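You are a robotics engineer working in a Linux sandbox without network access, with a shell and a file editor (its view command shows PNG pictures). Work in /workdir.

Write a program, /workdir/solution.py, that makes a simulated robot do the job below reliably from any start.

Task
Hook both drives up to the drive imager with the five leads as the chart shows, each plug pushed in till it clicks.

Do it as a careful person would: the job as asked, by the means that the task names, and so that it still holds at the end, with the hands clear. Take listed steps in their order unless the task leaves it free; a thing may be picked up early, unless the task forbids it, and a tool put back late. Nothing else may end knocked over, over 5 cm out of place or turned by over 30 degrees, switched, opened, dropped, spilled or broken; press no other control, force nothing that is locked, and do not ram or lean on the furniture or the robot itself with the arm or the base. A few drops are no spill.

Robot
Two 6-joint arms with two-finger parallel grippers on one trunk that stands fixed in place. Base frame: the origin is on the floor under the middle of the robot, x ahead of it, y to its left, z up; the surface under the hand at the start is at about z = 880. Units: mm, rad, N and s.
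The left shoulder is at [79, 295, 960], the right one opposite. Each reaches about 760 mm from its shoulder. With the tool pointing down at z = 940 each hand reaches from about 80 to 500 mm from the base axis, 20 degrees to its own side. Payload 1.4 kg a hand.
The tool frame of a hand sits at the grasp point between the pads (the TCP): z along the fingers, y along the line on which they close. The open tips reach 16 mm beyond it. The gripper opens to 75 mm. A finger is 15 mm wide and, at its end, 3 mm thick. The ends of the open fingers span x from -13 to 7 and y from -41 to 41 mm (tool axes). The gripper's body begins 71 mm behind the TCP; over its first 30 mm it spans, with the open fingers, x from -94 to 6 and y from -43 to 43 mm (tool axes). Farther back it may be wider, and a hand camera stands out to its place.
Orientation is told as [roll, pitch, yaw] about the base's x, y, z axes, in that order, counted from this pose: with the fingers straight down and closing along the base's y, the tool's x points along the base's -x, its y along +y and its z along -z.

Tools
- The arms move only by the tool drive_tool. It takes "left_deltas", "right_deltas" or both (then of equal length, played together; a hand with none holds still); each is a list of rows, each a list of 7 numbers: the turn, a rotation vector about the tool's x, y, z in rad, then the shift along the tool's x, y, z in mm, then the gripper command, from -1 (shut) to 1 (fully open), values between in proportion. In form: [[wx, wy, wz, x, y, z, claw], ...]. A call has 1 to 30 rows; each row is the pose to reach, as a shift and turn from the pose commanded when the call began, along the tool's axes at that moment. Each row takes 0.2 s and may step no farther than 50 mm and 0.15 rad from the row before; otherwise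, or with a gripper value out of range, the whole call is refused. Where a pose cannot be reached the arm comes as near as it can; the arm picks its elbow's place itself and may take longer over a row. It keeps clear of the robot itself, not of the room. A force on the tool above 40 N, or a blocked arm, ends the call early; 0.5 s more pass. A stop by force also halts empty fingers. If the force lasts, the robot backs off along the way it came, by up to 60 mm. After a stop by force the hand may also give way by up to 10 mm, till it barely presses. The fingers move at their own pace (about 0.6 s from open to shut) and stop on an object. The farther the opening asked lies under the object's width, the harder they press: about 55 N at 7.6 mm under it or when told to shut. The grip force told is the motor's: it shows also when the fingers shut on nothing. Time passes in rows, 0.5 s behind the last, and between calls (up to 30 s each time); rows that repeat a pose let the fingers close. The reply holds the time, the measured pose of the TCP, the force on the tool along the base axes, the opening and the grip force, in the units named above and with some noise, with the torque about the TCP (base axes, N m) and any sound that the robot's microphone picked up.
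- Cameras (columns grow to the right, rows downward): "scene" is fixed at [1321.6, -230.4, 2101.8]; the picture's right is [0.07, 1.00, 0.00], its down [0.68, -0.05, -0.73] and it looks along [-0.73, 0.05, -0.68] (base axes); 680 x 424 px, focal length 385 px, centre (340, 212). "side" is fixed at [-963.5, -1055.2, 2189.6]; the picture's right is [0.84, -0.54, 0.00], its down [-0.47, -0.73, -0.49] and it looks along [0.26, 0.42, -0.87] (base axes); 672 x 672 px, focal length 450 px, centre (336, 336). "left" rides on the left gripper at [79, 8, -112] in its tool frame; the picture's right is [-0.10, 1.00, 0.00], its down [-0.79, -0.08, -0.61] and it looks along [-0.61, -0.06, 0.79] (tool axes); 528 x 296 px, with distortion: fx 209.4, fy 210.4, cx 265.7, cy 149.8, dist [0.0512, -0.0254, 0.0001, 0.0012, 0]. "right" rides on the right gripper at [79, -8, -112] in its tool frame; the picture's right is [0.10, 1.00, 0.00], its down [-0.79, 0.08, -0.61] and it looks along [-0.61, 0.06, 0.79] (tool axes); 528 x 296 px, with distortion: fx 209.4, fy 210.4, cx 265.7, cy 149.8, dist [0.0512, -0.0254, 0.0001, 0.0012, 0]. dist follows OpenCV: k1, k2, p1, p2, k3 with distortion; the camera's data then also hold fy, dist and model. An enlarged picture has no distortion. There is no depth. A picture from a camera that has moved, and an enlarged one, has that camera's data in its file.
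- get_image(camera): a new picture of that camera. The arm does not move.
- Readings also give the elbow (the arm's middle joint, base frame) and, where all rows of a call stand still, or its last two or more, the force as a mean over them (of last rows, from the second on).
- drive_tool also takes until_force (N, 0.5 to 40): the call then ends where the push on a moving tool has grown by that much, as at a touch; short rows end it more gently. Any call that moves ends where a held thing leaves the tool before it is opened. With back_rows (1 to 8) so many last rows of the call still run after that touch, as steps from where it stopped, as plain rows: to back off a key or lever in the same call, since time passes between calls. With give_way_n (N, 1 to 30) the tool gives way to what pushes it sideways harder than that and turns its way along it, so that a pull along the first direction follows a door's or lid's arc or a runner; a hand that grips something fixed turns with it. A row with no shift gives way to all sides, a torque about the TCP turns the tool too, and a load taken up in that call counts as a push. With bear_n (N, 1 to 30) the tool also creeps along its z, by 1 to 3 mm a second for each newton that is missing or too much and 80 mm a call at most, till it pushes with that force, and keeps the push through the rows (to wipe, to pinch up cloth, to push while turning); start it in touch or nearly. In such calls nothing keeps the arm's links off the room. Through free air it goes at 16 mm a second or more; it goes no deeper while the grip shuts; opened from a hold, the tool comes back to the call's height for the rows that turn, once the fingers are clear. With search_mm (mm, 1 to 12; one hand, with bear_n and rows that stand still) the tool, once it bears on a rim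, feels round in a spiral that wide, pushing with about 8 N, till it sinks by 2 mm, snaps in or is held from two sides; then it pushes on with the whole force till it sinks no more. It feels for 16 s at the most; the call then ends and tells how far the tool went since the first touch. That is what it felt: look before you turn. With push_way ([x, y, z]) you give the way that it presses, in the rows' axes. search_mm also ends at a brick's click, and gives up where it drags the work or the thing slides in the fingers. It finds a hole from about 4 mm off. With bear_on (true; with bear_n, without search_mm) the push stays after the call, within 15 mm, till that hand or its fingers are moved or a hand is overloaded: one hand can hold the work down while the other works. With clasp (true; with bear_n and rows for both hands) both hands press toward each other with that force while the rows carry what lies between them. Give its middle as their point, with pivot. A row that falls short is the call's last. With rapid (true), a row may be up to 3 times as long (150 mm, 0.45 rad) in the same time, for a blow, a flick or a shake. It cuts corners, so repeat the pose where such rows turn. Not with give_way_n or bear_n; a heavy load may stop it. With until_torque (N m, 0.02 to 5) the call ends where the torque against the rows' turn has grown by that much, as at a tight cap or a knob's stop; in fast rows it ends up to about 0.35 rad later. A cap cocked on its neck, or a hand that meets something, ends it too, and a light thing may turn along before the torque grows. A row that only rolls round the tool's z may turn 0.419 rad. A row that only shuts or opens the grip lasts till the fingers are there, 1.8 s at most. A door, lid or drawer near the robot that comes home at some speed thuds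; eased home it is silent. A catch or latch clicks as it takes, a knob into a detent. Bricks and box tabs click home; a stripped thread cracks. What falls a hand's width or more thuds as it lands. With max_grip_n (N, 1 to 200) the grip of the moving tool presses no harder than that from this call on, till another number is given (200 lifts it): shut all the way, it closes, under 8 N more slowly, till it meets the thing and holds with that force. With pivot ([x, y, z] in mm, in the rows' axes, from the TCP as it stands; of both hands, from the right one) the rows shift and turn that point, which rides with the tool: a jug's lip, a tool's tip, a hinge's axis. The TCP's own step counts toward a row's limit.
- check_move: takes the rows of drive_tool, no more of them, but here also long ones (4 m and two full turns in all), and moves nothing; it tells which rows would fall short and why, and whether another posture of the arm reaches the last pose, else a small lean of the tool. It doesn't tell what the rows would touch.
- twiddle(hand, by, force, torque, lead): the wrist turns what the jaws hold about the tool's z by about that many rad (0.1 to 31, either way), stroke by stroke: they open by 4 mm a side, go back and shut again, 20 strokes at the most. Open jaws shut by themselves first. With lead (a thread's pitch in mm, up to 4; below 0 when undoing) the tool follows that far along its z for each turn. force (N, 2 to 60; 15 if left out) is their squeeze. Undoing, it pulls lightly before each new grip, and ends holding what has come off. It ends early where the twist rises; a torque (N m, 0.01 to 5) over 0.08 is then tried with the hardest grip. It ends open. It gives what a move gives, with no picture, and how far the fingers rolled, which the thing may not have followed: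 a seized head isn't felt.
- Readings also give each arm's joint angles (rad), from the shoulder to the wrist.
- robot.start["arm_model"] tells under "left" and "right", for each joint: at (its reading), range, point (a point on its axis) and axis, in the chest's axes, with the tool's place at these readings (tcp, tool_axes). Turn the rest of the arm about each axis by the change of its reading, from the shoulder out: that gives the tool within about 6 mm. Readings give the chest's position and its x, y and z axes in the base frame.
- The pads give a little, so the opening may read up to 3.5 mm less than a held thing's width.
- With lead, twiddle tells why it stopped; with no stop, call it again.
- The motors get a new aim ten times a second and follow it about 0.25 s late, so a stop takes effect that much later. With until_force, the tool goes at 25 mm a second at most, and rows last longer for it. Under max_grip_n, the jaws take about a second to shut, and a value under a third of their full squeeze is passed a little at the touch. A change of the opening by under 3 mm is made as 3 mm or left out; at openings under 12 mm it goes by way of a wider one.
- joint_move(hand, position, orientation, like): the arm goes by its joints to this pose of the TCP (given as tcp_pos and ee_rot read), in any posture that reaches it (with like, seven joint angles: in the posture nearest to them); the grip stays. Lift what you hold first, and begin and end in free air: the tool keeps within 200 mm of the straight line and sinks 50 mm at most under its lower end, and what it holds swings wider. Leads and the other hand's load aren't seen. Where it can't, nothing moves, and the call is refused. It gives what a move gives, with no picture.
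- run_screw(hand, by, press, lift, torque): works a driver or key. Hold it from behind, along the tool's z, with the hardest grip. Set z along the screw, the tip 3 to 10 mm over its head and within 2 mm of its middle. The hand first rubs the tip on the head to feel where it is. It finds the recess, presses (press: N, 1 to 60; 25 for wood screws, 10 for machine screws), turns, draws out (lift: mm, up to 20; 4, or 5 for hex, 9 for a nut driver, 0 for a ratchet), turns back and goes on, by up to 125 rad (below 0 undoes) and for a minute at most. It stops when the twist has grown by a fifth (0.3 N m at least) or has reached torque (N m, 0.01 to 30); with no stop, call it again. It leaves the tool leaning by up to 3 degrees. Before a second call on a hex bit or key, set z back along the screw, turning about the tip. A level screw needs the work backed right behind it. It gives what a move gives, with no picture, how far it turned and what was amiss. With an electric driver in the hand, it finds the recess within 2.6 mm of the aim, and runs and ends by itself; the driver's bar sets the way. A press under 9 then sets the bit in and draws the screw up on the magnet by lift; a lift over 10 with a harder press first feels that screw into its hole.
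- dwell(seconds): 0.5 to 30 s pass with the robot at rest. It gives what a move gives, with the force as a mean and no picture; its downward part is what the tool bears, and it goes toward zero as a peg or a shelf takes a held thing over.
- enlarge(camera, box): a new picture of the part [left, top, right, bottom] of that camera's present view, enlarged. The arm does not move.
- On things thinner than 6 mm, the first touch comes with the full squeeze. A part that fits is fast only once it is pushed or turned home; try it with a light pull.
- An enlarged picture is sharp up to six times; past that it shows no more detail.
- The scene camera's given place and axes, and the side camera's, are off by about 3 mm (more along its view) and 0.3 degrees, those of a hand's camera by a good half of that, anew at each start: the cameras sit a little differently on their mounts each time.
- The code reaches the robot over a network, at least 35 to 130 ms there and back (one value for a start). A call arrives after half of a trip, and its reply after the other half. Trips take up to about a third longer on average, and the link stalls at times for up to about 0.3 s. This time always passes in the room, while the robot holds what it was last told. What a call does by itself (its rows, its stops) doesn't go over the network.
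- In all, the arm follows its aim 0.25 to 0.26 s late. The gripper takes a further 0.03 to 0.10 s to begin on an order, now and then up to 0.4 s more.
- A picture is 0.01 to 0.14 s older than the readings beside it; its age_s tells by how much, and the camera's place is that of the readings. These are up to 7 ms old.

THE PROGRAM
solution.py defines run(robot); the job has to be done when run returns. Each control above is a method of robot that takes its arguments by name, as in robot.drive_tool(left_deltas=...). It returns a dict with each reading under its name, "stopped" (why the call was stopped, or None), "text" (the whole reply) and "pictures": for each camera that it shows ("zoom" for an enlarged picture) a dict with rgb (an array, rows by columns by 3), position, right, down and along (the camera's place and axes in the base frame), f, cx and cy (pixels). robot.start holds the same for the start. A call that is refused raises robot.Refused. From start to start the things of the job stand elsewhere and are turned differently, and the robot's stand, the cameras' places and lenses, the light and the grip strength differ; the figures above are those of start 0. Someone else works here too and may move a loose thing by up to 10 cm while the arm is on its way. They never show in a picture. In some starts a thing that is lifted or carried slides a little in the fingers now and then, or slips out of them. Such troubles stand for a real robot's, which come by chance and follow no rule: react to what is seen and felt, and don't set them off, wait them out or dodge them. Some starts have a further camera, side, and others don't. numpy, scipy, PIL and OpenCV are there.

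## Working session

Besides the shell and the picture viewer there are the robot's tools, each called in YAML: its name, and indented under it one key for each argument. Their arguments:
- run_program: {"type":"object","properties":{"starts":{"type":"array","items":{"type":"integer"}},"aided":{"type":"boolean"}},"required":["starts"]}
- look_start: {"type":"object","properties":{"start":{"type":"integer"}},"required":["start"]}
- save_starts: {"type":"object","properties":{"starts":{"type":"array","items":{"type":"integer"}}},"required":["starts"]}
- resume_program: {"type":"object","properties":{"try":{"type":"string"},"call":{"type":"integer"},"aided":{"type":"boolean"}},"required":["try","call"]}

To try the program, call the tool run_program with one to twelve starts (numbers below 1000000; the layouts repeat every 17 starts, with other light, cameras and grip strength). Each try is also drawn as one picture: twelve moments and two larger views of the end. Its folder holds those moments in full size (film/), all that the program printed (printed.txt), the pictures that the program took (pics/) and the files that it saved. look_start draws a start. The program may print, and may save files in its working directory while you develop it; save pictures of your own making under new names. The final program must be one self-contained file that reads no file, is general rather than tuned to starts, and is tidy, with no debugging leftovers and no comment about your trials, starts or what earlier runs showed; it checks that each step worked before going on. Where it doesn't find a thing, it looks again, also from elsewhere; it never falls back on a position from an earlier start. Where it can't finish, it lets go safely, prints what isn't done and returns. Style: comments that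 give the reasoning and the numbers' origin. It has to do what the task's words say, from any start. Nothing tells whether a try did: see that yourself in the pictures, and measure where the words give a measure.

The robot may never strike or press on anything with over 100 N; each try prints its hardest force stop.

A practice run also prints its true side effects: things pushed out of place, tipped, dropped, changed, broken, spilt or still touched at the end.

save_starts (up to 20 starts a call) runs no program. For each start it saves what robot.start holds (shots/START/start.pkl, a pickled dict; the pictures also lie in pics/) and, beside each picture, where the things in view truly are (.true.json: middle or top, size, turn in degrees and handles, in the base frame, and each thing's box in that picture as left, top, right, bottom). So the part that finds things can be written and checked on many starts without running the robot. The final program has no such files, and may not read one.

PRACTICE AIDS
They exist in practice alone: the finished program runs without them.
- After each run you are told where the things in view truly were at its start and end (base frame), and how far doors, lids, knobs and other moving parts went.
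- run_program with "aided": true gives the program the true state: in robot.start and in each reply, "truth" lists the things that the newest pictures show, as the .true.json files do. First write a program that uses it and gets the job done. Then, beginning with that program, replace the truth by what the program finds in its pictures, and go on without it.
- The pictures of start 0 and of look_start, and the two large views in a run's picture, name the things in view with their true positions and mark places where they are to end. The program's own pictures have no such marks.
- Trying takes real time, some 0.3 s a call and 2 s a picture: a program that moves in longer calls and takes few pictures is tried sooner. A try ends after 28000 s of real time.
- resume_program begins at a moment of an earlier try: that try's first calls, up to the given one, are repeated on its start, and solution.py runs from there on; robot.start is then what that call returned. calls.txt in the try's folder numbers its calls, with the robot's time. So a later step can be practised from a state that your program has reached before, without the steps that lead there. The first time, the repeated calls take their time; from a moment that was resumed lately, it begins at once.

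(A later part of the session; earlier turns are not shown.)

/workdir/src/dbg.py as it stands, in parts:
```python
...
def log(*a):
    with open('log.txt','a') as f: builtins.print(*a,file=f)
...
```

```bash
cd /workdir; cat > lg.sh <<'E'
# compact log view
grep -v -e '^  cal ' -e 'in hand' -e 'check:' -e '^labels' $1/log.txt | sed -E 's/ +/ /g; s/\[ /[/g; s/ \]/]/g; s/ dq \[[^]]*\]//; s/ M \[[^]]*\]//; s/; the commanded pose is now the measured one//; s/ tcp \[[^]]*\]//' | cut -c1-${2:-200}
E
sh lg.sh runs/022_start8 | head -230
```

```text
===== ('source serial', 'imager source serial')
16 seen blue (-86,142,-8) (-94,87,-8) [300, 300] | green (-81,-21,-6) (-75,33,-4) [300, 300] | red (-106,-155,-8) (-97,-100,-8) [300, 300] | yellow (-13,428,27) [228]
CARRY blue [-90.67 115.16] by right at [-240.93 133.7] longer 150.0 lean 0.07 to -234.0 cost 3 13
 cord offset None
 CARRY FAILED
30 seen blue (-86,143,-8) (-94,87,-8) [300, 300] | green (-81,-21,-6) (-75,33,-3) [300, 300] | red (-106,-155,-8) (-97,-100,-8) [300, 300] | yellow (-13,428,27) [240]
CARRY blue [-90.72 115.39] by right at [-217.59 165.5] longer 186.0 lean 0.18 to -234.0 cost 55 64
 cord offset [-4.14 7.42]
 short 1.6 [-1.67 -1.22] lag [-1.8 -1.7 -0.71] F [0.6 0.6 0.7]
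 short 1.6 [-1.77 -1.13] lag [-1.8 -1.7 -0.71] F [1.5 2. 1.2]
41 down right [-220.1 171.4 18.8] [28.2 -8.4 7.3] cmd-read [-0.1 -0.5 -5.2] F [0.3 0.3 0.8] w 21.8 0.1 
42 shut right [-219.8 171.8 19.1] [28.2 -8.4 7.3] cmd-read [-0.4 -0.9 -5.5] F [-0.6 -1.7 -0.5] w 2.5 59.2 
46 laid right [-215.6 -233.1 21.4] [90.1 -0.3 -0.3] cmd-read [-2.9 -0.8 -0.5] F [0.3 0.2 -0.1] w 2.5 58.7 
55 seen blue (-118,-166,30) (-33,-210,24) [300, 300] | green (-81,-21,-6) (-75,33,-4) [300, 300] | red (-96,-100,-8) (-101,-137,1) [300, 300] | yellow (-13,428,28) [234]
CARRY green [-78.46 6.15] by left at [-227.13 22.07] longer 150.0 lean 0.0 to 90.0 cost 10 10
 cord offset [-0.48 -0.13]
 short 1.8 [1.15 -0.71] lag [1.69 1.47 -1.53] F [-0.9 0.7 2.2]
 short 1.7 [1.16 -0.71] lag [1.69 1.47 -1.53] F [0.2 0.6 3.7]
63 down left [-226.2 20.2 18.6] [-75. -0.1 0.1] cmd-read [0.7 2.2 -6.9] F [-1.1 -0.4 3.8] w 22.3 0.0 
64 shut left [-225.3 19.9 18.6] [-75. -0.4 0.1] cmd-read [-0.2 2.5 -6.9] F [-0.5 -0.8 4.4] w 1.9 59.2 
67 laid left [-221.9 90. 22.4] [-90.1 -0.3 -0.] cmd-read [-0.2 -0.1 -1.5] F [0. -0.1 0.6] w 1.9 58.8 
77 seen blue (-118,-166,30) (-33,-210,24) [300, 300] | green (-71,122,0) (-108,-28,-53) [300, 300] | red (-97,-100,-8) (-101,-137,0) [300, 300] | yellow (-13,428,24) [240]
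CARRY green [-90.25 46.99] by left at [-221. 94.76] longer 150.0 lean 0.0 to 90.0 cost 0 0
 cord offset [-2.96 0.48]
 short 1.5 [-0.74 2.25] lag [-0.84 3.47 -2.36] F [-1.8 1.1 4.3]
82 down left [-224.9 96.5 18.5] [-99.4 0. 0.2] cmd-read [0. 1.2 -3.9] F [-1.8 1.1 4.3] w 22.3 0.1 
83 shut left [-224.1 96. 18.4] [-99.4 -0.2 0.4] cmd-read [-0.8 1.7 -3.9] F [-1.2 -0.6 4.3] w 1.9 59.2 
86 laid left [-219.1 88.7 21.7] [-89.9 -0.4 0.2] cmd-read [-2.9 1.3 -0.8] F [0.3 0.2 0.] w 1.7 59.1 
96 seen blue (-118,-166,30) (-33,-210,23) [300, 300] | green (-66,57,-1) (-74,134,8) [300, 300] | red (-97,-100,-8) (-101,-137,0) [300, 300] | yellow (-13,427,25) [252]
PLUG green [-74.1 134.7 5.4] ypr [8.3 3.6 3.3] to 177.0 tilt 0.5
 hover [-72.2 138.4 6.8] ypr [7.1 4.3 -5.8] 0.7659574468085106
 short 0.5 [-0.16 1.36] lag [-0.77 2.21 -5.75] F [-0.8 -0.5 3.]
99 down left [-79.3 138.9 19.8] [7.1 -28.7 -0.2] cmd-read [-0.5 0.8 -4.5] F [-0.8 -0.5 3.] w 21.6 0.0 
100 shut left [-79.5 140.7 19.5] [7.1 -29.1 0.3] cmd-read [-0.3 -1. -4.2] F [-1.1 -0.5 3.2] w 11.1 59.0 
 tip [-15.3 -6.3 -0.] ypr [-0.4 2. 4.8] miss [-6.94 -6.76] aim [0. 0.7]
 tip [-1.1 -2.5 0.2] ypr [0.1 -0.6 -0.1] miss [-2.63 -0.43] aim [0. 0.7]
 tip [-13.9 3.4 2.1] ypr [-0.1 0. 0.] miss [2.44 -3.46] aim [1.84 1.]
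 tip [-0.5 0.4 0.5] ypr [0. 0.2 0.3] miss [0.35 0.06] aim [1.84 1.]
 push 18 snap
 tip [6.9 -0.2 0.2] ypr [-0.3 -1.1 -0.1] miss [0.24 2.48] aim [1.84 1.]
116 seen blue (-34,-211,25) [18] | blue (-120,-167,28) [12] | green (-59,66,-36) [258] | red (-103,-138,0) (-98,-99,-9) [300, 300] | yellow (10,377,24) [162]
PLUG green [-59. 66.9 5.6] ypr [-36.3 0.1 -2.4] to 3 tilt 0.5
 hover [-60.3 63.1 7.1] ypr [-35.4 0.7 0.7] 0.8541666666666666
 short 0.8 [0.69 1.56] lag [0.02 1.91 -1.3] F [-0.5 0.7 3.]
119 down left [-65.3 68.7 20.] [-35.4 -29. -0.] cmd-read [-0.6 0.3 -2.2] F [-0.5 0.7 3.] w 22.3 0.1 
120 shut left [-65.7 68. 20.3] [-35.4 -28.8 -0.2] cmd-read [-0.2 1. -2.4] F [-1. 0. 1.7] w 10.9 58.7 
 tip [-13. -0.1 1.9] ypr [0. 0.5 -2.3] miss [-1.16 -4.59] aim [1.84 1.]
 tip [1.1 1.5 0.9] ypr [-0.1 -0.3 0.] miss [1.54 1.07] aim [1.84 1.]
 tip [-11.2 2.2 2.5] ypr [0.2 -0.3 0.] miss [1.55 -2.97] aim [0.76 0.25]
 tip [1.3 0.4 -0.] ypr [0.2 -1. -0.8] miss [0.41 0.25] aim [0.76 0.25]
 push 18 None
 tip [2.3 0.4 -0.2] ypr [0.3 0. 0.1] miss [0.51 0.55] aim [0.76 0.25]
 push 26 None
 tip [4.2 0.2 -0.6] ypr [-0.1 0. 0.1] miss [0.45 1.01] aim [0.76 0.25]
 push 32 snap
 tip [8. 0.3 -0.3] ypr [0.4 -0.9 -1.3] miss [0.67 2.84] aim [0.76 0.25]
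===== ('source power', 'imager source power')
145 seen blue (-118,-167,30) (-33,-210,25) [300, 300] | red (-101,-137,0) (-97,-100,-8) [300, 300] | yellow (-12,427,25) [240]
148 seen blue (-118,-167,30) (-33,-210,25) [300, 300] | red (-101,-137,0) (-97,-100,-8) [300, 300] | yellow (8,376,25) (-12,427,25) [300, 240]
CARRY yellow [-2.36 401.94] by left at [-140.16 339.95] longer 150.0 lean 0.0 to 258.0 cost 0 39
 cord offset [-5.38 -2.65]
 short -0.3 [0.35 -0.83] lag [-1.05 -0.75 -3.42] F [0.6 -1. 4.7]
153 down left [-144.7 335.6 16.7] [-63.9 0. 0.2] cmd-read [-1.4 0.1 -3.2] F [0.6 -1. 4.7] w 21.6 0.1 
154 shut left [-147.4 335. 16.6] [-63.7 0.1 -0.4] cmd-read [1.3 0.6 -2.9] F [0. 0.2 3.5] w 1.7 59.2 
157 laid left [-220.6 256.1 23.1] [-89.9 -0.1 0.3] cmd-read [-1.4 2. -2.2] F [0.4 0.1 0.7] w 1.7 59.2 
167 seen blue (-33,-209,24) (-118,-166,30) [300, 300] | red (-97,-99,-8) (-101,-137,0) [300, 300] | yellow (-74,202,-8) [300]
170 seen blue (-33,-209,24) (-118,-166,30) [300, 300] | red (-97,-99,-8) (-101,-137,0) [300, 300] | yellow (-74,202,-8) [300]
176 seen blue (-33,-209,24) (-118,-166,30) [300, 300] | red (-97,-99,-8) (-101,-137,0) [300, 300] | yellow (-61,290,5) (-74,201,-7) [300, 300]
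PLUG yellow [-61.1 290.6 4.8] ypr [5.4 -2.1 3.2] to 249.0 tilt 0.5
 hover [-62.3 292.7 6.7] ypr [4.7 -0. 0.2] 0.984375
 short 1.4 [-0.26 -1.35] lag [-0.39 -1.35 -0.46] F [1.4 0.2 1.3]
179 down left [-69.5 290.7 20.1] [4.5 -28.6 0.] cmd-read [-0.1 0. -1.9] F [1.4 0.2 1.3] w 33.6 0.1 
180 shut left [-69.3 291.1 19.9] [4.5 -28.8 0.] cmd-read [-0.3 -0.4 -1.7] F [0.5 -0.9 0.1] w 23.1 59.0 
 tip [-14.4 -2.1 0.9] ypr [-0.4 0.3 -0.1] miss [-3.22 -6.48] aim [0.76 0.25]
 tip [-0.2 -0.6 0.3] ypr [-0.1 0. 0.3] miss [-0.65 -0.18] aim [0.76 0.25]
 push 18 None
 tip [0.6 -0.2 0.1] ypr [-0.1 0.2 -0.4] miss [-0.18 0.09] aim [0.76 0.25]
 push 26 snap
 tip [6.8 0.2 0.3] ypr [0.4 -1. -0.9] miss [0.61 3.12] aim [0.76 0.25]
194 seen red (-98,-100,-8) [96] | yellow (-58,189,-14) [258]
PLUG yellow [-58.9 189.6 5.2] ypr [-14.2 -0.5 2.8] to 90 tilt 0.5
 hover [-61.6 190.1 7.6] ypr [-14.4 0. -0.2] 0.984375
 short 0.9 [3.86 -1.18] lag [0.93 0.49 -1.42] F [-0.3 0. 0.5]
197 down left [-64.5 190.6 20.5] [-14.3 -29.3 -0.4] cmd-read [-2.9 1.6 -2.5] F [-0.3 0. 0.5] w 33.6 0.0 
198 shut left [-64.5 190.7 20.5] [-14.4 -29.3 -0.3] cmd-read [-2.9 1.5 -2.5] F [0. -0.1 1.] w 23.3 58.9 
 tip [-27.2 39.9 -8.3] ypr [1.8 3.5 9.2] miss [41.31 -24.3] aim [0.76 0.25]
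 tip [-9.5 41.5 -7.9] ypr [2.9 2.4 6.9] miss [42.08 -13.51] aim [0.76 0.25]
 tip [-21.2 11.8 -0.6] ypr [2.1 3.4 3.6] miss [11.47 -12.2] aim [-2.04 3.05]
 tip [-0.4 18.8 -1.6] ypr [1.5 -1.3 2.7] miss [18.76 -2.15] aim [-2.04 3.05]
 tip [-21.3 11.7 -1.1] ypr [1.3 1.8 2.6] miss [11.25 -12.61] aim [-4.84 4.56]
 tip [-0.6 19. -0.1] ypr [2.1 0. 5.5] miss [18.99 -0.74] aim [-4.84 4.56]
 tip [-24. 10.5 -2.] ypr [0.8 1.9 2.9] miss [9.66 -15.13] aim [-7.64 5.08]
 tip [-0.6 18.5 -1.6] ypr [2.6 0.5 4.6] miss [18.47 -2.3] aim [-7.64 5.08]
 tip [-22.3 10.6 -1.2] ypr [0.7 2.4 3.3] miss [10. -13.6] aim [-10.44 6.69]
 tip [-0.7 18.3 -1.1] ypr [3.1 -0.1 4.8] miss [18.28 -1.79] aim [-10.44 6.69]
 tip [-24.1 10.3 -0.2] ypr [1.5 2.6 4.2] miss [10.04 -13.75] aim [-13.24 7.94]
 tip [-0.7 18. 0.9] ypr [2.6 0.2 5.6] miss [18.04 0.2] aim [-13.24 7.94]
 tip [-22.4 10.1 0.2] ypr [1.2 2.5 4.2] miss [9.87 -12.33] aim [-16.04 7.8]
 tip [-0.9 17.4 0.7] ypr [2.7 0.7 5.9] miss [17.49 -0.16] aim [-16.04 7.8]
 PUSH FAILED
 short 1.3 [-5.96 -5.2] lag [-1.77 2.26 -2.28] F [-0.6 -1.8 0.9]
235 seen red (-98,-99,-9) [102] | yellow (-61,175,-18) [252]
PLUG yellow [-61.9 175.2 5.2] ypr [-18.8 -0.3 -0.4] to 90 tilt 0.5
 hover [-64.8 176.9 6.9] ypr [-18.6 0. -0.1] 0.9767441860465116
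 short 2.0 [-0.21 -1.82] lag [-3.04 -2.18 0.44] F [0.5 0.9 0.7]
 short 0.2 [0. -2.39] lag [-3.04 -2.18 0.44] F [0.1 0.5 0.8]
239 down left [-71.5 176.7 19.1] [-18.6 -29.2 -0.1] cmd-read [-3. 0.1 -2.3] F [0.1 0.5 0.8] w 33.8 0.1 
240 shut left [-71.4 176.9 19.1] [-18.9 -29.2 0.3] cmd-read [-3.1 0. -2.3] F [0.3 0.4 1.4] w 23.3 59.2 
 tip [-13.4 -24. 8.] ypr [-0.5 -0.2 -1.1] miss [-25.04 1.36] aim [-18.84 7.91]
 tip [-0.6 -19.6 7.] ypr [-0.4 0.7 1.3] miss [-19.63 6.35] aim [-18.84 7.91]
 tip [-12.8 -14.2 5.1] ypr [0.2 -0.8 -0.4] miss [-14.92 -1.07] aim [-16.04 5.11]
 tip [-0.7 -15.4 4.2] ypr [0.8 0.9 0.8] miss [-15.48 3.5] aim [-16.04 5.11]
 tip [-14.9 -9.6 2.6] ypr [0. 0.3 1.6] miss [-10.66 -4.86] aim [-13.24 2.66]
 tip [-0.4 -13.7 0.8] ypr [-0.4 0.3 -1.1] miss [-13.84 0.27] aim [-13.24 2.66]
 tip [-12.4 -8.9 2.3] ypr [0.4 -0.2 0.9] miss [-9.78 -3.88] aim [-10.44 2.48]
 tip [-0.2 -10.4 0.7] ypr [-0.3 0.8 -0.6] miss [-10.51 0.21] aim [-10.44 2.48]
 tip [-11.3 -6.1 3.3] ypr [-0.1 -0.6 -0.7] miss [-7.02 -2.26] aim [-7.64 2.33]
 tip [-0.2 -7.6 1.4] ypr [0.1 0.7 0.9] miss [-7.62 0.98] aim [-7.64 2.33]
 tip [-13.3 -3.3 2.2] ypr [-0.1 0.1 -0.4] miss [-4.32 -4.32] aim [-4.84 1.64]
 tip [0.1 -5.8 0.2] ypr [-0. -0.4 0.2] miss [-5.88 -0.07] aim [-4.84 1.64]
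 tip [-14.6 -1.8 2.9] ypr [-1. -0.1 0.4] miss [-2.92 -4.25] aim [-2.04 1.69]
 tip [-0.4 -2.3 0.2] ypr [0.7 0.2 0.] miss [-2.35 -0.32] aim [-2.04 1.69]
 PUSH FAILED
 short -1.0 [-2.09 0.13] lag [-2.64 1.46 -2.84] F [-0.1 0.8 0.8]
277 seen red (-98,-99,-9) [96] | yellow (-62,172,-20) [252]
PLUG yellow [-62.6 172.8 5.1] ypr [-20.4 -0.3 0.2] to 90 tilt 0.5
 hover [-65.2 172.7 7.3] ypr [-20.1 -0.1 -0.3] 0.9767441860465116
 short 2.3 [3.29 -1.68] lag [-0.81 -0.42 -3.32] F [-1.1 0.3 4.8]
 short 1.8 [3.19 -1.87] lag [-0.81 -0.42 -3.32] F [-3.1 1.7 6.7]
282 down left [-68.3 173.9 20.9] [-20.1 -29.5 -0.4] cmd-read [-4.2 0.7 -9.3] F [-2.6 1.5 8.4] w 33.6 0.1 
283 shut left [-67.8 173.8 20.1] [-20.1 -29.5 -0.3] cmd-read [-4.7 0.8 -8.5] F [-2.9 -0.6 4.5] w 23.1 58.7 
 tip [-13.2 -1.8 1.8] ypr [0.1 0.1 0.8] miss [-2.76 -4.95] aim [-0.4 1.92]
 tip [0.9 0.8 -0.2] ypr [0.1 0.5 0.3] miss [0.86 -0.1] aim [-0.4 1.92]
 push 18 None
 tip [4.8 0. -0.1] ypr [-0. -0.3 -0.1] miss [0.34 1.84] aim [-0.4 1.92]
 tip [4.6 0.1 0.1] ypr [0.6 -3.2 -0.3] miss [0.35 1.67] aim [-0.64 0.63]
 tip [4.9 0. -0.2] ypr [0.3 -0.8 -0.8] miss [0.33 1.77] aim [-0.64 0.63]
 tip [4.4 0.1 0.1] ypr [0.8 -3.6 -0.3] miss [0.33 1.6] aim [-0.87 -0.61]
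 tip [4.4 0.4 -0.] ypr [0.4 -1.1 0.6] miss [0.62 1.67] aim [-0.87 -0.61]
 tip [4.5 0.1 -0.] ypr [0.6 -3.5 -0.4] miss [0.29 1.53] aim [-1.3 -1.78]
 tip [4.5 0.4 -0.1] ypr [0.5 -0.8 0.5] miss [0.62 1.6] aim [-1.3 -1.78]
 tip [4.3 0. 0.] ypr [1.1 -3.6 -0.5] miss [0.19 1.48] aim [-1.74 -2.89]
 tip [4.4 0.2 -0.2] ypr [0.5 -1. 0.7] miss [0.45 1.52] aim [-1.74 -2.89]
 tip [4.2 0.2 0.] ypr [1.6 -3.8 -0.3] miss [0.38 1.4] aim [-2.05 -3.96]
 tip [4.2 0.4 -0.1] ypr [0.5 -1. 0.7] miss [0.61 1.5] aim [-2.05 -3.96]
 tip [4.1 0.2 0.] ypr [0.9 -3.4 -0.4] miss [0.39 1.39] aim [-2.48 -5.01]
 tip [4.3 0.3 -0.2] ypr [0.3 -1.2 0.7] miss [0.52 1.44] aim [-2.48 -5.01]
 PUSH FAILED
STOP stopped in row 4 (left hand): the force on the tool passed its limit at 40 N (the readings are from after the stop)
 short 8.8 [0.48 -11.17] lag [0. 0. 0.] F [-0.2 -0.8 1.4]
 short 5.2 [1.45 -10.76] lag [0. 0. 0.] F [-0.6 -2.1 1.4]
RESYNC [0.81 0.38 -2.97]
325 seen red (-98,-99,-9) [102] | yellow (-58,141,-28) [258]
PLUG yellow [-58.3 141.4 5.] ypr [-28.2 2.2 0.6] to 90 tilt 0.5
 hover [-61.7 140.9 7.9] ypr [-28.8 2.7 -0.3] 0.96875
 short 0.6 [0.7 0.77] lag [-2.3 0.53 -2.55] F [-0.3 0.5 1.1]
328 down left [-67.1 145. 20.8] [-28.7 -29.3 0.] cmd-read [-3. -0.3 -3.3] F [-0.3 0.5 1.1] w 34.2 0.0 
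329 shut left [-67.6 144.4 20.6] [-28.8 -29.2 0.4] cmd-read [-2.5 0.4 -3.1] F [-0.5 0. 0.9] w 23.1 58.9 
 tip [-14.5 -3.4 -3.4] ypr [0.3 -0.4 0.7] miss [-4.33 -9.85] aim [-2.84 -6.02]
 tip [-0. -2.8 -6.4] ypr [-0.1 -0. -0.1] miss [-2.86 -6.71] aim [-2.84 -6.02]
 tip [-12.4 0. -2.] ypr [0.6 -0.2 -0.] miss [-0.81 -7.69] aim [-0.84 -3.22]
 tip [-0.2 -1.7 -4.2] ypr [-0.1 -0.3 0.6] miss [-1.72 -4.53] aim [-0.84 -3.22]
 tip [-13.9 1.8 0.1] ypr [0.1 -0.1 -0.2] miss [0.73 -6.23] aim [0.36 -0.42]
 tip [-0.2 0.7 -0.1] ypr [0. 0.2 -0.3] miss [0.64 -0.46] aim [0.36 -0.42]
 push 18 None
 tip [1.5 0.1 -0.2] ypr [-0.5 -0.7 -0.6] miss [0.14 0.13] aim [0.36 -0.42]
 push 26 None
 tip [3.5 0.3 -0.3] ypr [0.2 -0.9 -0.3] miss [0.52 0.9] aim [0.36 -0.42]
 push 32 snap
 tip [7.3 0.5 0.] ypr [0.7 -1.6 -0.6] miss [0.93 2.73] aim [0.36 -0.42]
===== ('source data', 'imager source data')
358 seen blue (-33,-210,24) (-118,-166,30) [300, 300] | red (-97,-100,-8) (-101,-137,0) [300, 300]
CARRY red [-99.27 -119.05] by left at [-233.56 -138.37] longer 186.0 lean 0.0 to 246.0 cost 36 155
 cord offset [-3.33 -3.03]
 short 3.7 [-0.27 1.13] lag [-1.32 1.14 -2.7] F [0.6 1.6 2.1]
 short 3.3 [-0.75 0.74] lag [-1.32 1.14 -2.7] F [0. 1.2 3.6]
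370 down left [-236.6 -141.1 20.3] [-47.8 -0.3 -0.1] cmd-read [-0.9 0. -13.] F [-0.6 1.8 3.4] w 22.3 0.0 
371 shut left [-238.3 -143.4 19.9] [-47.8 -0.4 -0.5] cmd-read [0.9 2.3 -12.7] F [-0.4 2.3 3.3] w 1.9 59.2 
375 laid left [-217.4 248. 20.7] [-90. -0.2 0.3] cmd-read [-1.1 -2.2 0.2] F [0.6 -0.1 0.9] w 1.9 58.9 
385 seen blue (-118,-166,30) (-32,-210,24) [300, 300] | red (-115,175,-32) (-243,185,-146) [300, 300]
CARRY red [-179.41 180.37] by left at [-204.9 278.57] longer 162.0 lean 0.0 to 246.0 cost 12 131
 cord offset [-4.38 3.32]
 short 1.3 [-1.59 -0.9] lag [-2.21 -0.23 -2.2] F [-1.6 -1.1 9.2]
390 down left [-211.5 280.2 18.3] [-127.1 0.2 0.1] cmd-read [-0.5 0.7 -3.5] F [-1.6 -1.1 9.2] w 22.3 0.5 
391 shut left [-212. 281.1 18.3] [-127. 0.5 -0.1] cmd-read [-0. -0.2 -3.4] F [-1.4 -0.3 6.4] w 2.1 59.2 
394 laid left [-220.2 246.5 22.8] [-89.9 -0.2 0.3] cmd-read [-1.9 -0.6 -2.] F [0.3 0.3 1.4] w 2.1 59.3 
404 seen blue (-118,-167,30) (-33,-210,24) [300, 300] | red (-87,199,-5) (-59,263,-7) [300, 300]
CARRY red [-73.34 231.35] by left at [-216.52 259.68] longer 150.0 lean 0.0 to 246.0 cost 0 119
 cord offset [-4.87 1.13]
 short 1.3 [-4.85 1.29] lag [-5.07 2.27 -2.35] F [-1.3 0. 7.6]
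409 down left [-226.5 261.1 18.3] [-103.3 0.1 0.3] cmd-read [-0.2 1.1 -3.7] F [-1.3 0. 7.6] w 22.3 0.5 
410 shut left [-228. 262. 18.4] [-103.1 0.2 -0.1] cmd-read [1.3 0.2 -3.7] F [-1.4 -1.4 8.3] w 1.9 58.8 
413 laid left [-222.9 246.3 22.5] [-89.7 0. -0.2] cmd-read [0.9 -0.4 -1.4] F [1.7 -1.2 -1.4] w 1.9 58.9 
423 seen blue (-118,-166,30) (-32,-209,24) [300, 300] | red (-75,254,-10 SIDE) (-105,144,-28) [300, 300]
CARRY red [-90.15 199.64] by left at [-223.75 247.15] longer 150.0 lean 0.0 to 246.0 cost 0 121
 cord offset [-3.96 0.59]
 short 1.2 [-1.23 0.78] lag [-2.39 1.65 -2.64] F [-1.1 -0.5 7.7]
428 down left [-229.1 247.5 18.2] [-98.4 -0. -0.1] cmd-read [-1.1 0.9 -3.8] F [-1.1 -0.5 7.7] w 22.1 0.3 
429 shut left [-229.6 248. 18.1] [-98.3 -0. -0.1] cmd-read [-0.6 0.4 -3.7] F [-2.4 -0.5 8.9] w 2.1 58.8 
432 laid left [-219.2 246.5 20.4] [-90.1 -0.1 0.3] cmd-read [-2.8 -0.6 0.5] F [0.1 -0.1 -0.1] w 1.9 59.3 
442 seen blue (-118,-166,30) (-32,-210,23) [300, 300] | red (-68,270,-3) (-80,196,-3) [300, 300]
CARRY red [-74.53 233.35] by left at [-218.85 248.1] longer 150.0 lean 0.0 to 246.0 cost 0 118
 cord offset [-3.5 0.13]
 short 0.8 [0.94 0.63] lag [0.7 1.04 -3.36] F [-0.3 -0.5 6.2]
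447 down left [-221.4 247.9 17.8] [-92.1 -0.1 0.3] cmd-read [-0.2 0.4 -4.3] F [-0.3 -0.5 6.2] w 22.3 0.2 
448 shut left [-223.2 248.4 17.7] [-92. -0. -0.1] cmd-read [1.6 -0.2 -4.1] F [-1.4 -0.9 6.5] w 1.9 59.1 
451 laid left [-222.4 245.3 22.2] [-90. -0.1 0.2] cmd-read [0.4 0.7 -1.3] F [-0.3 0. 0.4] w 1.9 58.5 
461 seen blue (-118,-166,30) (-33,-210,24) [300, 300] | red (-72,274,0) (-83,193,-3) [300, 300]
CARRY red [-77.87 234.06] by left at [-221.34 246.28] longer 150.0 lean 0.0 to 246.0 cost 0 119
 cord offset [-4.5 0.15]
 short 1.1 [-0.84 0.23] lag [-2.14 0.72 -0.2] F [-0.8 -0.3 4.2]
466 down left [-226.7 245.7 18.1] [-91.8 -0. 0.2] cmd-read [-1.3 0.5 -1.4] F [-0.8 -0.3 4.2] w 21.8 0.4 
467 shut left [-228.4 245.8 18.1] [-91.7 -0.1 0.] cmd-read [0.4 0.4 -1.3] F [-0.8 0.4 4.1] w 1.9 59.2 
470 laid left [-222.4 245.1 24.5] [-89.9 -0.1 0.4] cmd-read [0.4 1. -3.6] F [1. 0.1 0.] w 1.7 59.7 
480 seen blue (-118,-166,30) (-33,-210,24) [300, 300] | red (-73,271,-3) (-104,137,-31) [300, 300]
PLUG red [-73.3 271.3 5.6] ypr [-3.3 -1. -1.4] to 210.0 tilt 0.5
 hover [-74.1 272.5 6.8] ypr [-2.9 -0.1 -0.1] 0.970873786407767
 short -0.5 [0.77 -0.69] lag [-0.69 -0.87 -3.04] F [-1.6 0.4 3.2]
483 down left [-80.3 272.2 18.3] [-3.2 -28.9 -0.] cmd-read [-1.4 -0.2 -2.6] F [-1.6 0.4 3.2] w 24.6 0.2 
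484 shut left [-80.3 271.8 18.4] [-2.8 -28.9 -0.1] cmd-read [-1.4 0.2 -2.7] F [-0.9 0.3 1.5] w 14.1 59.1 
 tip [-11.1 -1.8 -0.4] ypr [-0.5 0.1 -0.6] miss [-2.68 -6.02] aim [0.36 -0.42]
 tip [0.5 -1. -0.3] ypr [0.1 0.1 -0.] miss [-0.99 -0.4] aim [0.36 -0.42]
 push 18 snap
 tip [7.8 0.2 0.] ypr [0.6 -1.8 1.1] miss [0.62 3.13] aim [0.36 -0.42]
496 seen red (-104,137,-36) [252]
PLUG red [-104.4 138. 5.2] ypr [-36.6 0.5 1.5] to 43 tilt 0.5
 hover [-101.8 130.4 5.6] ypr [-32.2 -0.2 0.6] 0.3333333333333333
502 seen red (-103,137,-35) [246]
PLUG red [-103.6 137.5 5.1] ypr [-35.6 1.1 2.8] to 43 tilt 0.5
 hover [-101.2 130.6 5.5] ypr [-31.2 -0. 1.3] 0.33980582524271846
```

```bash
cd /workdir && sh lg.sh runs/022_start8 150 | sed -n '231,500p' | grep -v -e short -e ' down ' -e ' laid ' | head -120
```

```text
508 seen red (-104,138,-36) [246]
PLUG red [-104.7 138.2 5.2] ypr [-36.1 1.9 -0.1] to 43 tilt 0.5
 hover [-101.7 130.9 5.4] ypr [-31.8 0.2 0.5] 0.33653846153846156
514 seen red (-104,138,-35) [246]
PLUG red [-104.4 138.3 5.2] ypr [-35.4 1.2 3.7] to 43 tilt 0.5
 hover [-101.5 130.6 5.4] ypr [-31.4 0.3 0.4] 0.34951456310679613
520 seen red (-104,138,-35) [252]
PLUG red [-104.6 138.7 5.2] ypr [-36. 1. 1.2] to 43 tilt 0.5
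 hover [-101.4 131. 5.6] ypr [-31.9 0.4 0.7] 0.3592233009708738
526 seen red (-105,138,-36) [246]
PLUG red [-105. 138.4 5.3] ypr [-36.5 1.7 0.3] to 43 tilt 0.5
 hover [-101.5 130.6 5.6] ypr [-32.2 -0.2 0.6] 0.3269230769230769
532 seen red (-104,138,-35) [246]
PLUG red [-104.6 138.1 5.3] ypr [-35.9 1.7 2.4] to 43 tilt 0.5
 hover [-101.9 130.3 5.5] ypr [-32. 0.8 0.7] 0.33653846153846156
===== ('imager target data', 'target data')
542 seen blue (-118,-167,30) (-32,-210,22) [300, 300] | red (-104,137,-33) [300]
PLUG blue [-118.2 -167.1 5.6] ypr [30.3 -2.2 0.1] to -92 tilt 0.5
 hover [-122.6 -163.8 5.2] ypr [31.8 -3.5 1.3] 0.9626168224299065
546 shut right [-129.2 -167.9 17.6] [31.9 -28.8 0.] cmd-read [0.5 -1.3 -0.8] F [0.6 -1.6 2.1] w 14.1 59.1 
 tip [-8.6 -6.9 3.1] ypr [-0.3 -1.7 -1.9] miss [-6.67 -2.09] aim [0. 0.7]
 tip [2.9 1.7 0.1] ypr [0.2 -0.4 -1.] miss [1.59 1.35] aim [0. 0.7]
 tip [-13.8 -0.4 3.5] ypr [-0.2 -0.9 1.2] miss [0.53 -4.91] aim [-1.12 -0.25]
 tip [3.4 0.5 -1.6] ypr [0.2 0. -0.7] miss [0.34 -0.06] aim [-1.12 -0.25]
 push 18 None
 tip [6.1 -0.6 -1.7] ypr [-0.2 -1.2 -0.6] miss [-0.83 1.36] aim [-1.12 -0.25]
 push 26 snap
 tip [10.5 -0.4 -1.6] ypr [-0.6 -1.9 -0.1] miss [-0.84 3.75] aim [-1.12 -0.25]
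564 seen blue (-29,-199,-21) [300]
PLUG blue [-30. -199.1 5.3] ypr [-21.5 -2.2 5.3] to -229.0 tilt 0.5
 hover [-30.3 -200.6 6.] ypr [-21.7 -0.6 0.4] 1.0
568 shut right [-37.3 -198.3 18.8] [-21.7 -28.8 0.2] cmd-read [0.3 -1.9 -0.9] F [0.6 0.4 -0.5] w 14.1 59.5 
 tip [-13.6 0.7 1.3] ypr [0. -1.4 -1.9] miss [1.38 -5.68] aim [-1.12 -0.25]
 tip [1.8 -0. 0.9] ypr [0.3 -0.1 0.8] miss [-0.08 1.45] aim [-1.12 -0.25]
 tip [-13.1 -1.3 -1.9] ypr [-0.4 -0.6 -0.4] miss [-0.49 -8.89] aim [-1.06 -1.26]
 tip [2.2 -0.2 -0.9] ypr [0. 0.4 0.4] miss [-0.26 -0.15] aim [-1.06 -1.26]
 push 18 snap
 tip [9. 1.1 -0.6] ypr [0.4 -1.5 0.7] miss [0.66 3.32] aim [-1.06 -1.26]
===== ('imager target power', 'target power')
589 seen red (-104,137,-32) [300]
592 seen red (-104,137,-32) [300] | yellow (112,-382,28) (86,-332,27) [300, 156]
CARRY yellow [99.34 -357.39] by right at [-34.36 -390.77] longer 186.0 lean 0.0 to -90.0 cost 46 82
 cord offset [0.25 -0.43]
598 shut right [-32.1 -390. 16.1] [30.3 -0.1 -0.1] cmd-read [-1.3 -1.2 -2.] F [0. 0.5 0.4] w 2.1 59.1 
612 seen red (-104,137,-31) [300] | yellow (-33,-89,11) (-114,-13,33) [300, 300]
CARRY yellow [-73.92 -51.38] by right at [-192.65 -128.16] longer 150.0 lean 0.0 to -90.0 cost 0 32
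 cord offset [-2.51 -3.73]
618 shut right [-198.3 -132.5 16.5] [146. -0.2 -0.] cmd-read [1.5 -1. -1.1] F [0.9 0.4 0.] w 1.9 59.4 
631 seen red (-105,138,-34) [300] | yellow (-85,-38,-3) (-68,-126,-2) [300, 300]
PLUG yellow [-85.1 -38.3 5.6] ypr [-3.5 -0.9 1.] to -45 tilt 0.5
 hover [-85.7 -36. 8.1] ypr [-3.7 -0.4 0.8] 0.9545454545454546
635 shut right [-95.4 -36.6 17.9] [-3.7 -28.6 0.2] cmd-read [0.4 -1.9 -1.5] F [0.4 -1.4 0.8] w 23.1 59.4 
 tip [-10.5 0.5 -3.4] ypr [0.4 -0.6 -0.9] miss [1.05 -8.9] aim [-1.06 -1.26]
 tip [3.4 0.6 -1.5] ypr [-0.2 -1.2 0.5] miss [0.48 -0.23] aim [-1.06 -1.26]
 push 18 None
 tip [6.4 0.2 -2.] ypr [-0.2 -0.1 0.8] miss [-0.02 0.85] aim [-1.06 -1.26]
 push 26 None
 tip [9.2 0.2 -1.9] ypr [-0.3 -1.2 0.9] miss [-0.19 2.19] aim [-1.06 -1.26]
 tip [9.8 2.1 -1.6] ypr [-1.1 -4.4 1.5] miss [1.75 2.13] aim [-0.92 -2.8]
 tip [9.8 0.3 -2.] ypr [-0.8 -2.2 0.3] miss [-0.05 2.07] aim [-0.92 -2.8]
 tip [9.8 0.1 -1.6] ypr [-1.5 -4.3 1.] miss [-0.16 2.11] aim [-0.89 -4.24]
 tip [9.9 0.3 -2.] ypr [-0.5 -2.5 0.7] miss [-0.08 2.09] aim [-0.89 -4.24]
 tip [9.9 0.2 -1.7] ypr [-1.2 -4. 1.4] miss [-0.08 2.] aim [-0.84 -5.7]
 tip [9.7 0.3 -2.] ypr [-0.7 -2.4 0.1] miss [-0.01 2.03] aim [-0.84 -5.7]
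 tip [9.9 0.3 -1.8] ypr [-1.2 -3.9 1.1] miss [-0.02 2.04] aim [-0.83 -7.13]
 tip [9.5 0.2 -2.] ypr [-0.7 -2. 0.5] miss [-0.18 1.92] aim [-0.83 -7.13]
 tip [9.8 1. -1.7] ypr [-0.9 -4.3 1.5] miss [0.61 1.9] aim [-0.7 -8.47]
 tip [10.9 -0.1 -2.5] ypr [-1.2 -2.7 -0.3] miss [-0.44 1.9] aim [-0.7 -8.47]
 tip [10. 0.8 -1.7] ypr [-1.1 -4.6 1.3] miss [0.51 1.91] aim [-0.39 -9.8]
 tip [9.6 0.2 -1.9] ypr [-0.7 -2.6 0.4] miss [-0.11 1.97] aim [-0.39 -9.8]
 PUSH FAILED
STOP stopped in row 5 (right hand): the force on the tool passed its limit at 43 N (the readings are from after the stop)
RESYNC [2.99 1.07 -0.81]
684 seen red (-104,138,-32) [300] | yellow (-62,-133,-10) [288]
687 seen red (-104,138,-32) [300] | yellow (-62,-133,-10) [288]
693 seen red (-104,138,-32) [300] | yellow (-62,-133,-10) [300]
CARRY yellow [-62.12 -133.91] by right at [-173.59 -49.32] longer 150.0 lean 0.0 to -318.0 cost 0 173
 cord offset [-4.24 2.65]
699 shut right [-178.3 -46. 15.9] [58. -0.4 0.] cmd-read [-1.1 -1.3 -3.] F [0.2 -0.3 1.8] w 1.9 59.4 
712 seen red (-104,137,-33) [300] | yellow (-72,-363,-7) (-80,-284,-10) [300, 300]
CARRY yellow [-76.66 -323.82] by right at [-221.92 -315.66] longer 150.0 lean 0.0 to -90.0 cost 0 32
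 cord offset [-1. -0.04]
718 shut right [-221.9 -312.1 17.4] [92.4 -0.1 -0.2] cmd-read [-2.3 -0. -0.4] F [-0.7 0.3 1.4] w 0.0 44.8 
 CARRY FAILED
728 seen red (-104,137,-32) [300] | yellow (-76,-360,-11) (-85,-285,-3) [300, 300]
CARRY yellow [-81. -322.89] by right at [-216.94 -280.54] longer 186.0 lean 0.0 to -90.0 cost 36 72
 cord offset [-0. 0.]
734 shut right [-216.2 -280.6 17.2] [39.1 -0.3 -0.2] cmd-read [-0.7 0.5 -0.2] F [0.9 0.5 0.8] w 2.1 59.3 
STOP stopped in row 15 (right hand): the held thing left the tool
RESYNC [0.1 -0.5 -0.]
 CARRY FAILED
747 seen red (-104,137,-34) [300] | yellow (-86,-275,71) [294]
750 seen red (-104,137,-34) [300] | yellow (-86,-275,71) [294]
756 seen red (-104,137,-34) [300] | yellow (-86,-275,72) (-26,-342,0) [300, 300]
CARRY yellow [-56.74 -309.02] by right at [-167.33 -368.6] longer 150.0 lean 0.0 to -96.0 cost 10 59
 cord offset [-1.49 0.19]
762 shut right [-169.9 -366.7 16.7] [82.6 0.1 -0.5] cmd-read [-0.9 0.1 -1.2] F [-0.3 -0.4 1.1] w 2.1 58.4 
775 seen red (-104,137,-30) [300] | yellow (-80,-80,28) (-84,-117,-25) [300, 300]
CARRY yellow [-82.18 -98.82] by right at [-215.33 -96.41] longer 150.0 lean 0.0 to -90.0 cost 0 32
 cord offset [-6.49 -0.39]
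781 shut right [-222.6 -97. 15.6] [93.2 0.1 -0.2] cmd-read [0.7 0.2 -0.8] F [0.2 0.6 0.4] w 1.7 59.0 
794 seen red (-104,137,-33) [300] | yellow (-93,-59,34) [300]
797 seen red (-104,137,-33) [300] | yellow (-93,-59,34) [300]
803 seen red (-104,137,-33) [300] | yellow (-92,-60,34) (-77,-93,-15) [300, 300]
CARRY yellow [-85.05 -77.16] by right at [-222.36 -93.04] longer 150.0 lean 0.0 to -96.0 cost 0 49
 cord offset [-2.48 -0.29]
809 shut right [-223.9 -93. 15.2] [96.5 -0.2 -0.2] cmd-read [0.4 -0.3 -0.8] F [0. 0. -0.1] w 2.1 59.0 
822 seen red (-104,137,-33) [300] | yellow (-86,-80,26) (-87,-120,-24) [300, 300]
PLUG yellow [-86.1 -80.2 6.] ypr [26.8 1.8 -0.8] to -45 tilt 0.5
 hover [-82.4 -76.4 7.3] ypr [23.5 3.8 0.1] 0.76
827 shut right [-84.4 -75.7 21.3] [25.1 -29.4 -0.5] cmd-read [-3.6 -0.9 -5.1] F [-1. -1.1 3.] w 24.6 59.5 
837 seen red (-104,137,-32) [300] | yellow (-77,-69,29) (-89,-126,-36) [300, 300]
CARRY yellow [-83.76 -98.15] by right at [-212.44 -77.75] longer 150.0 lean 0.0 to -90.0 cost 0 32
 cord offset [-6. -0.21]
843 shut right [-220.6 -79.2 14.3] [91.9 -0.2 -0.1] cmd-read [0.3 -0.5 -1.] F [-0.5 0.4 1.2] w 2.1 59.0 
856 seen red (-104,137,-32) [300] | yellow (-78,-74,26) (-78,-118,-20) [300, 300]
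PLUG yellow [-78.2 -74.9 5.7] ypr [26.6 1.7 -0.6] to -45 tilt 0.5
 hover [-75.6 -71.7 7.5] ypr [23.9 3.7 0.2] 0.7936507936507936
862 shut right [-75.1 -72.8 20.4] [23.9 -30.4 -0.2] cmd-read [-7.9 -3.1 -6.6] F [0.4 -0.1 3.2] w 23.3 59.1 
 tip [-13.7 -0.2 -9.5] ypr [-0.3 -0.1 0.9] miss [0.59 -15.67] aim [-0.32 -11.18]
```

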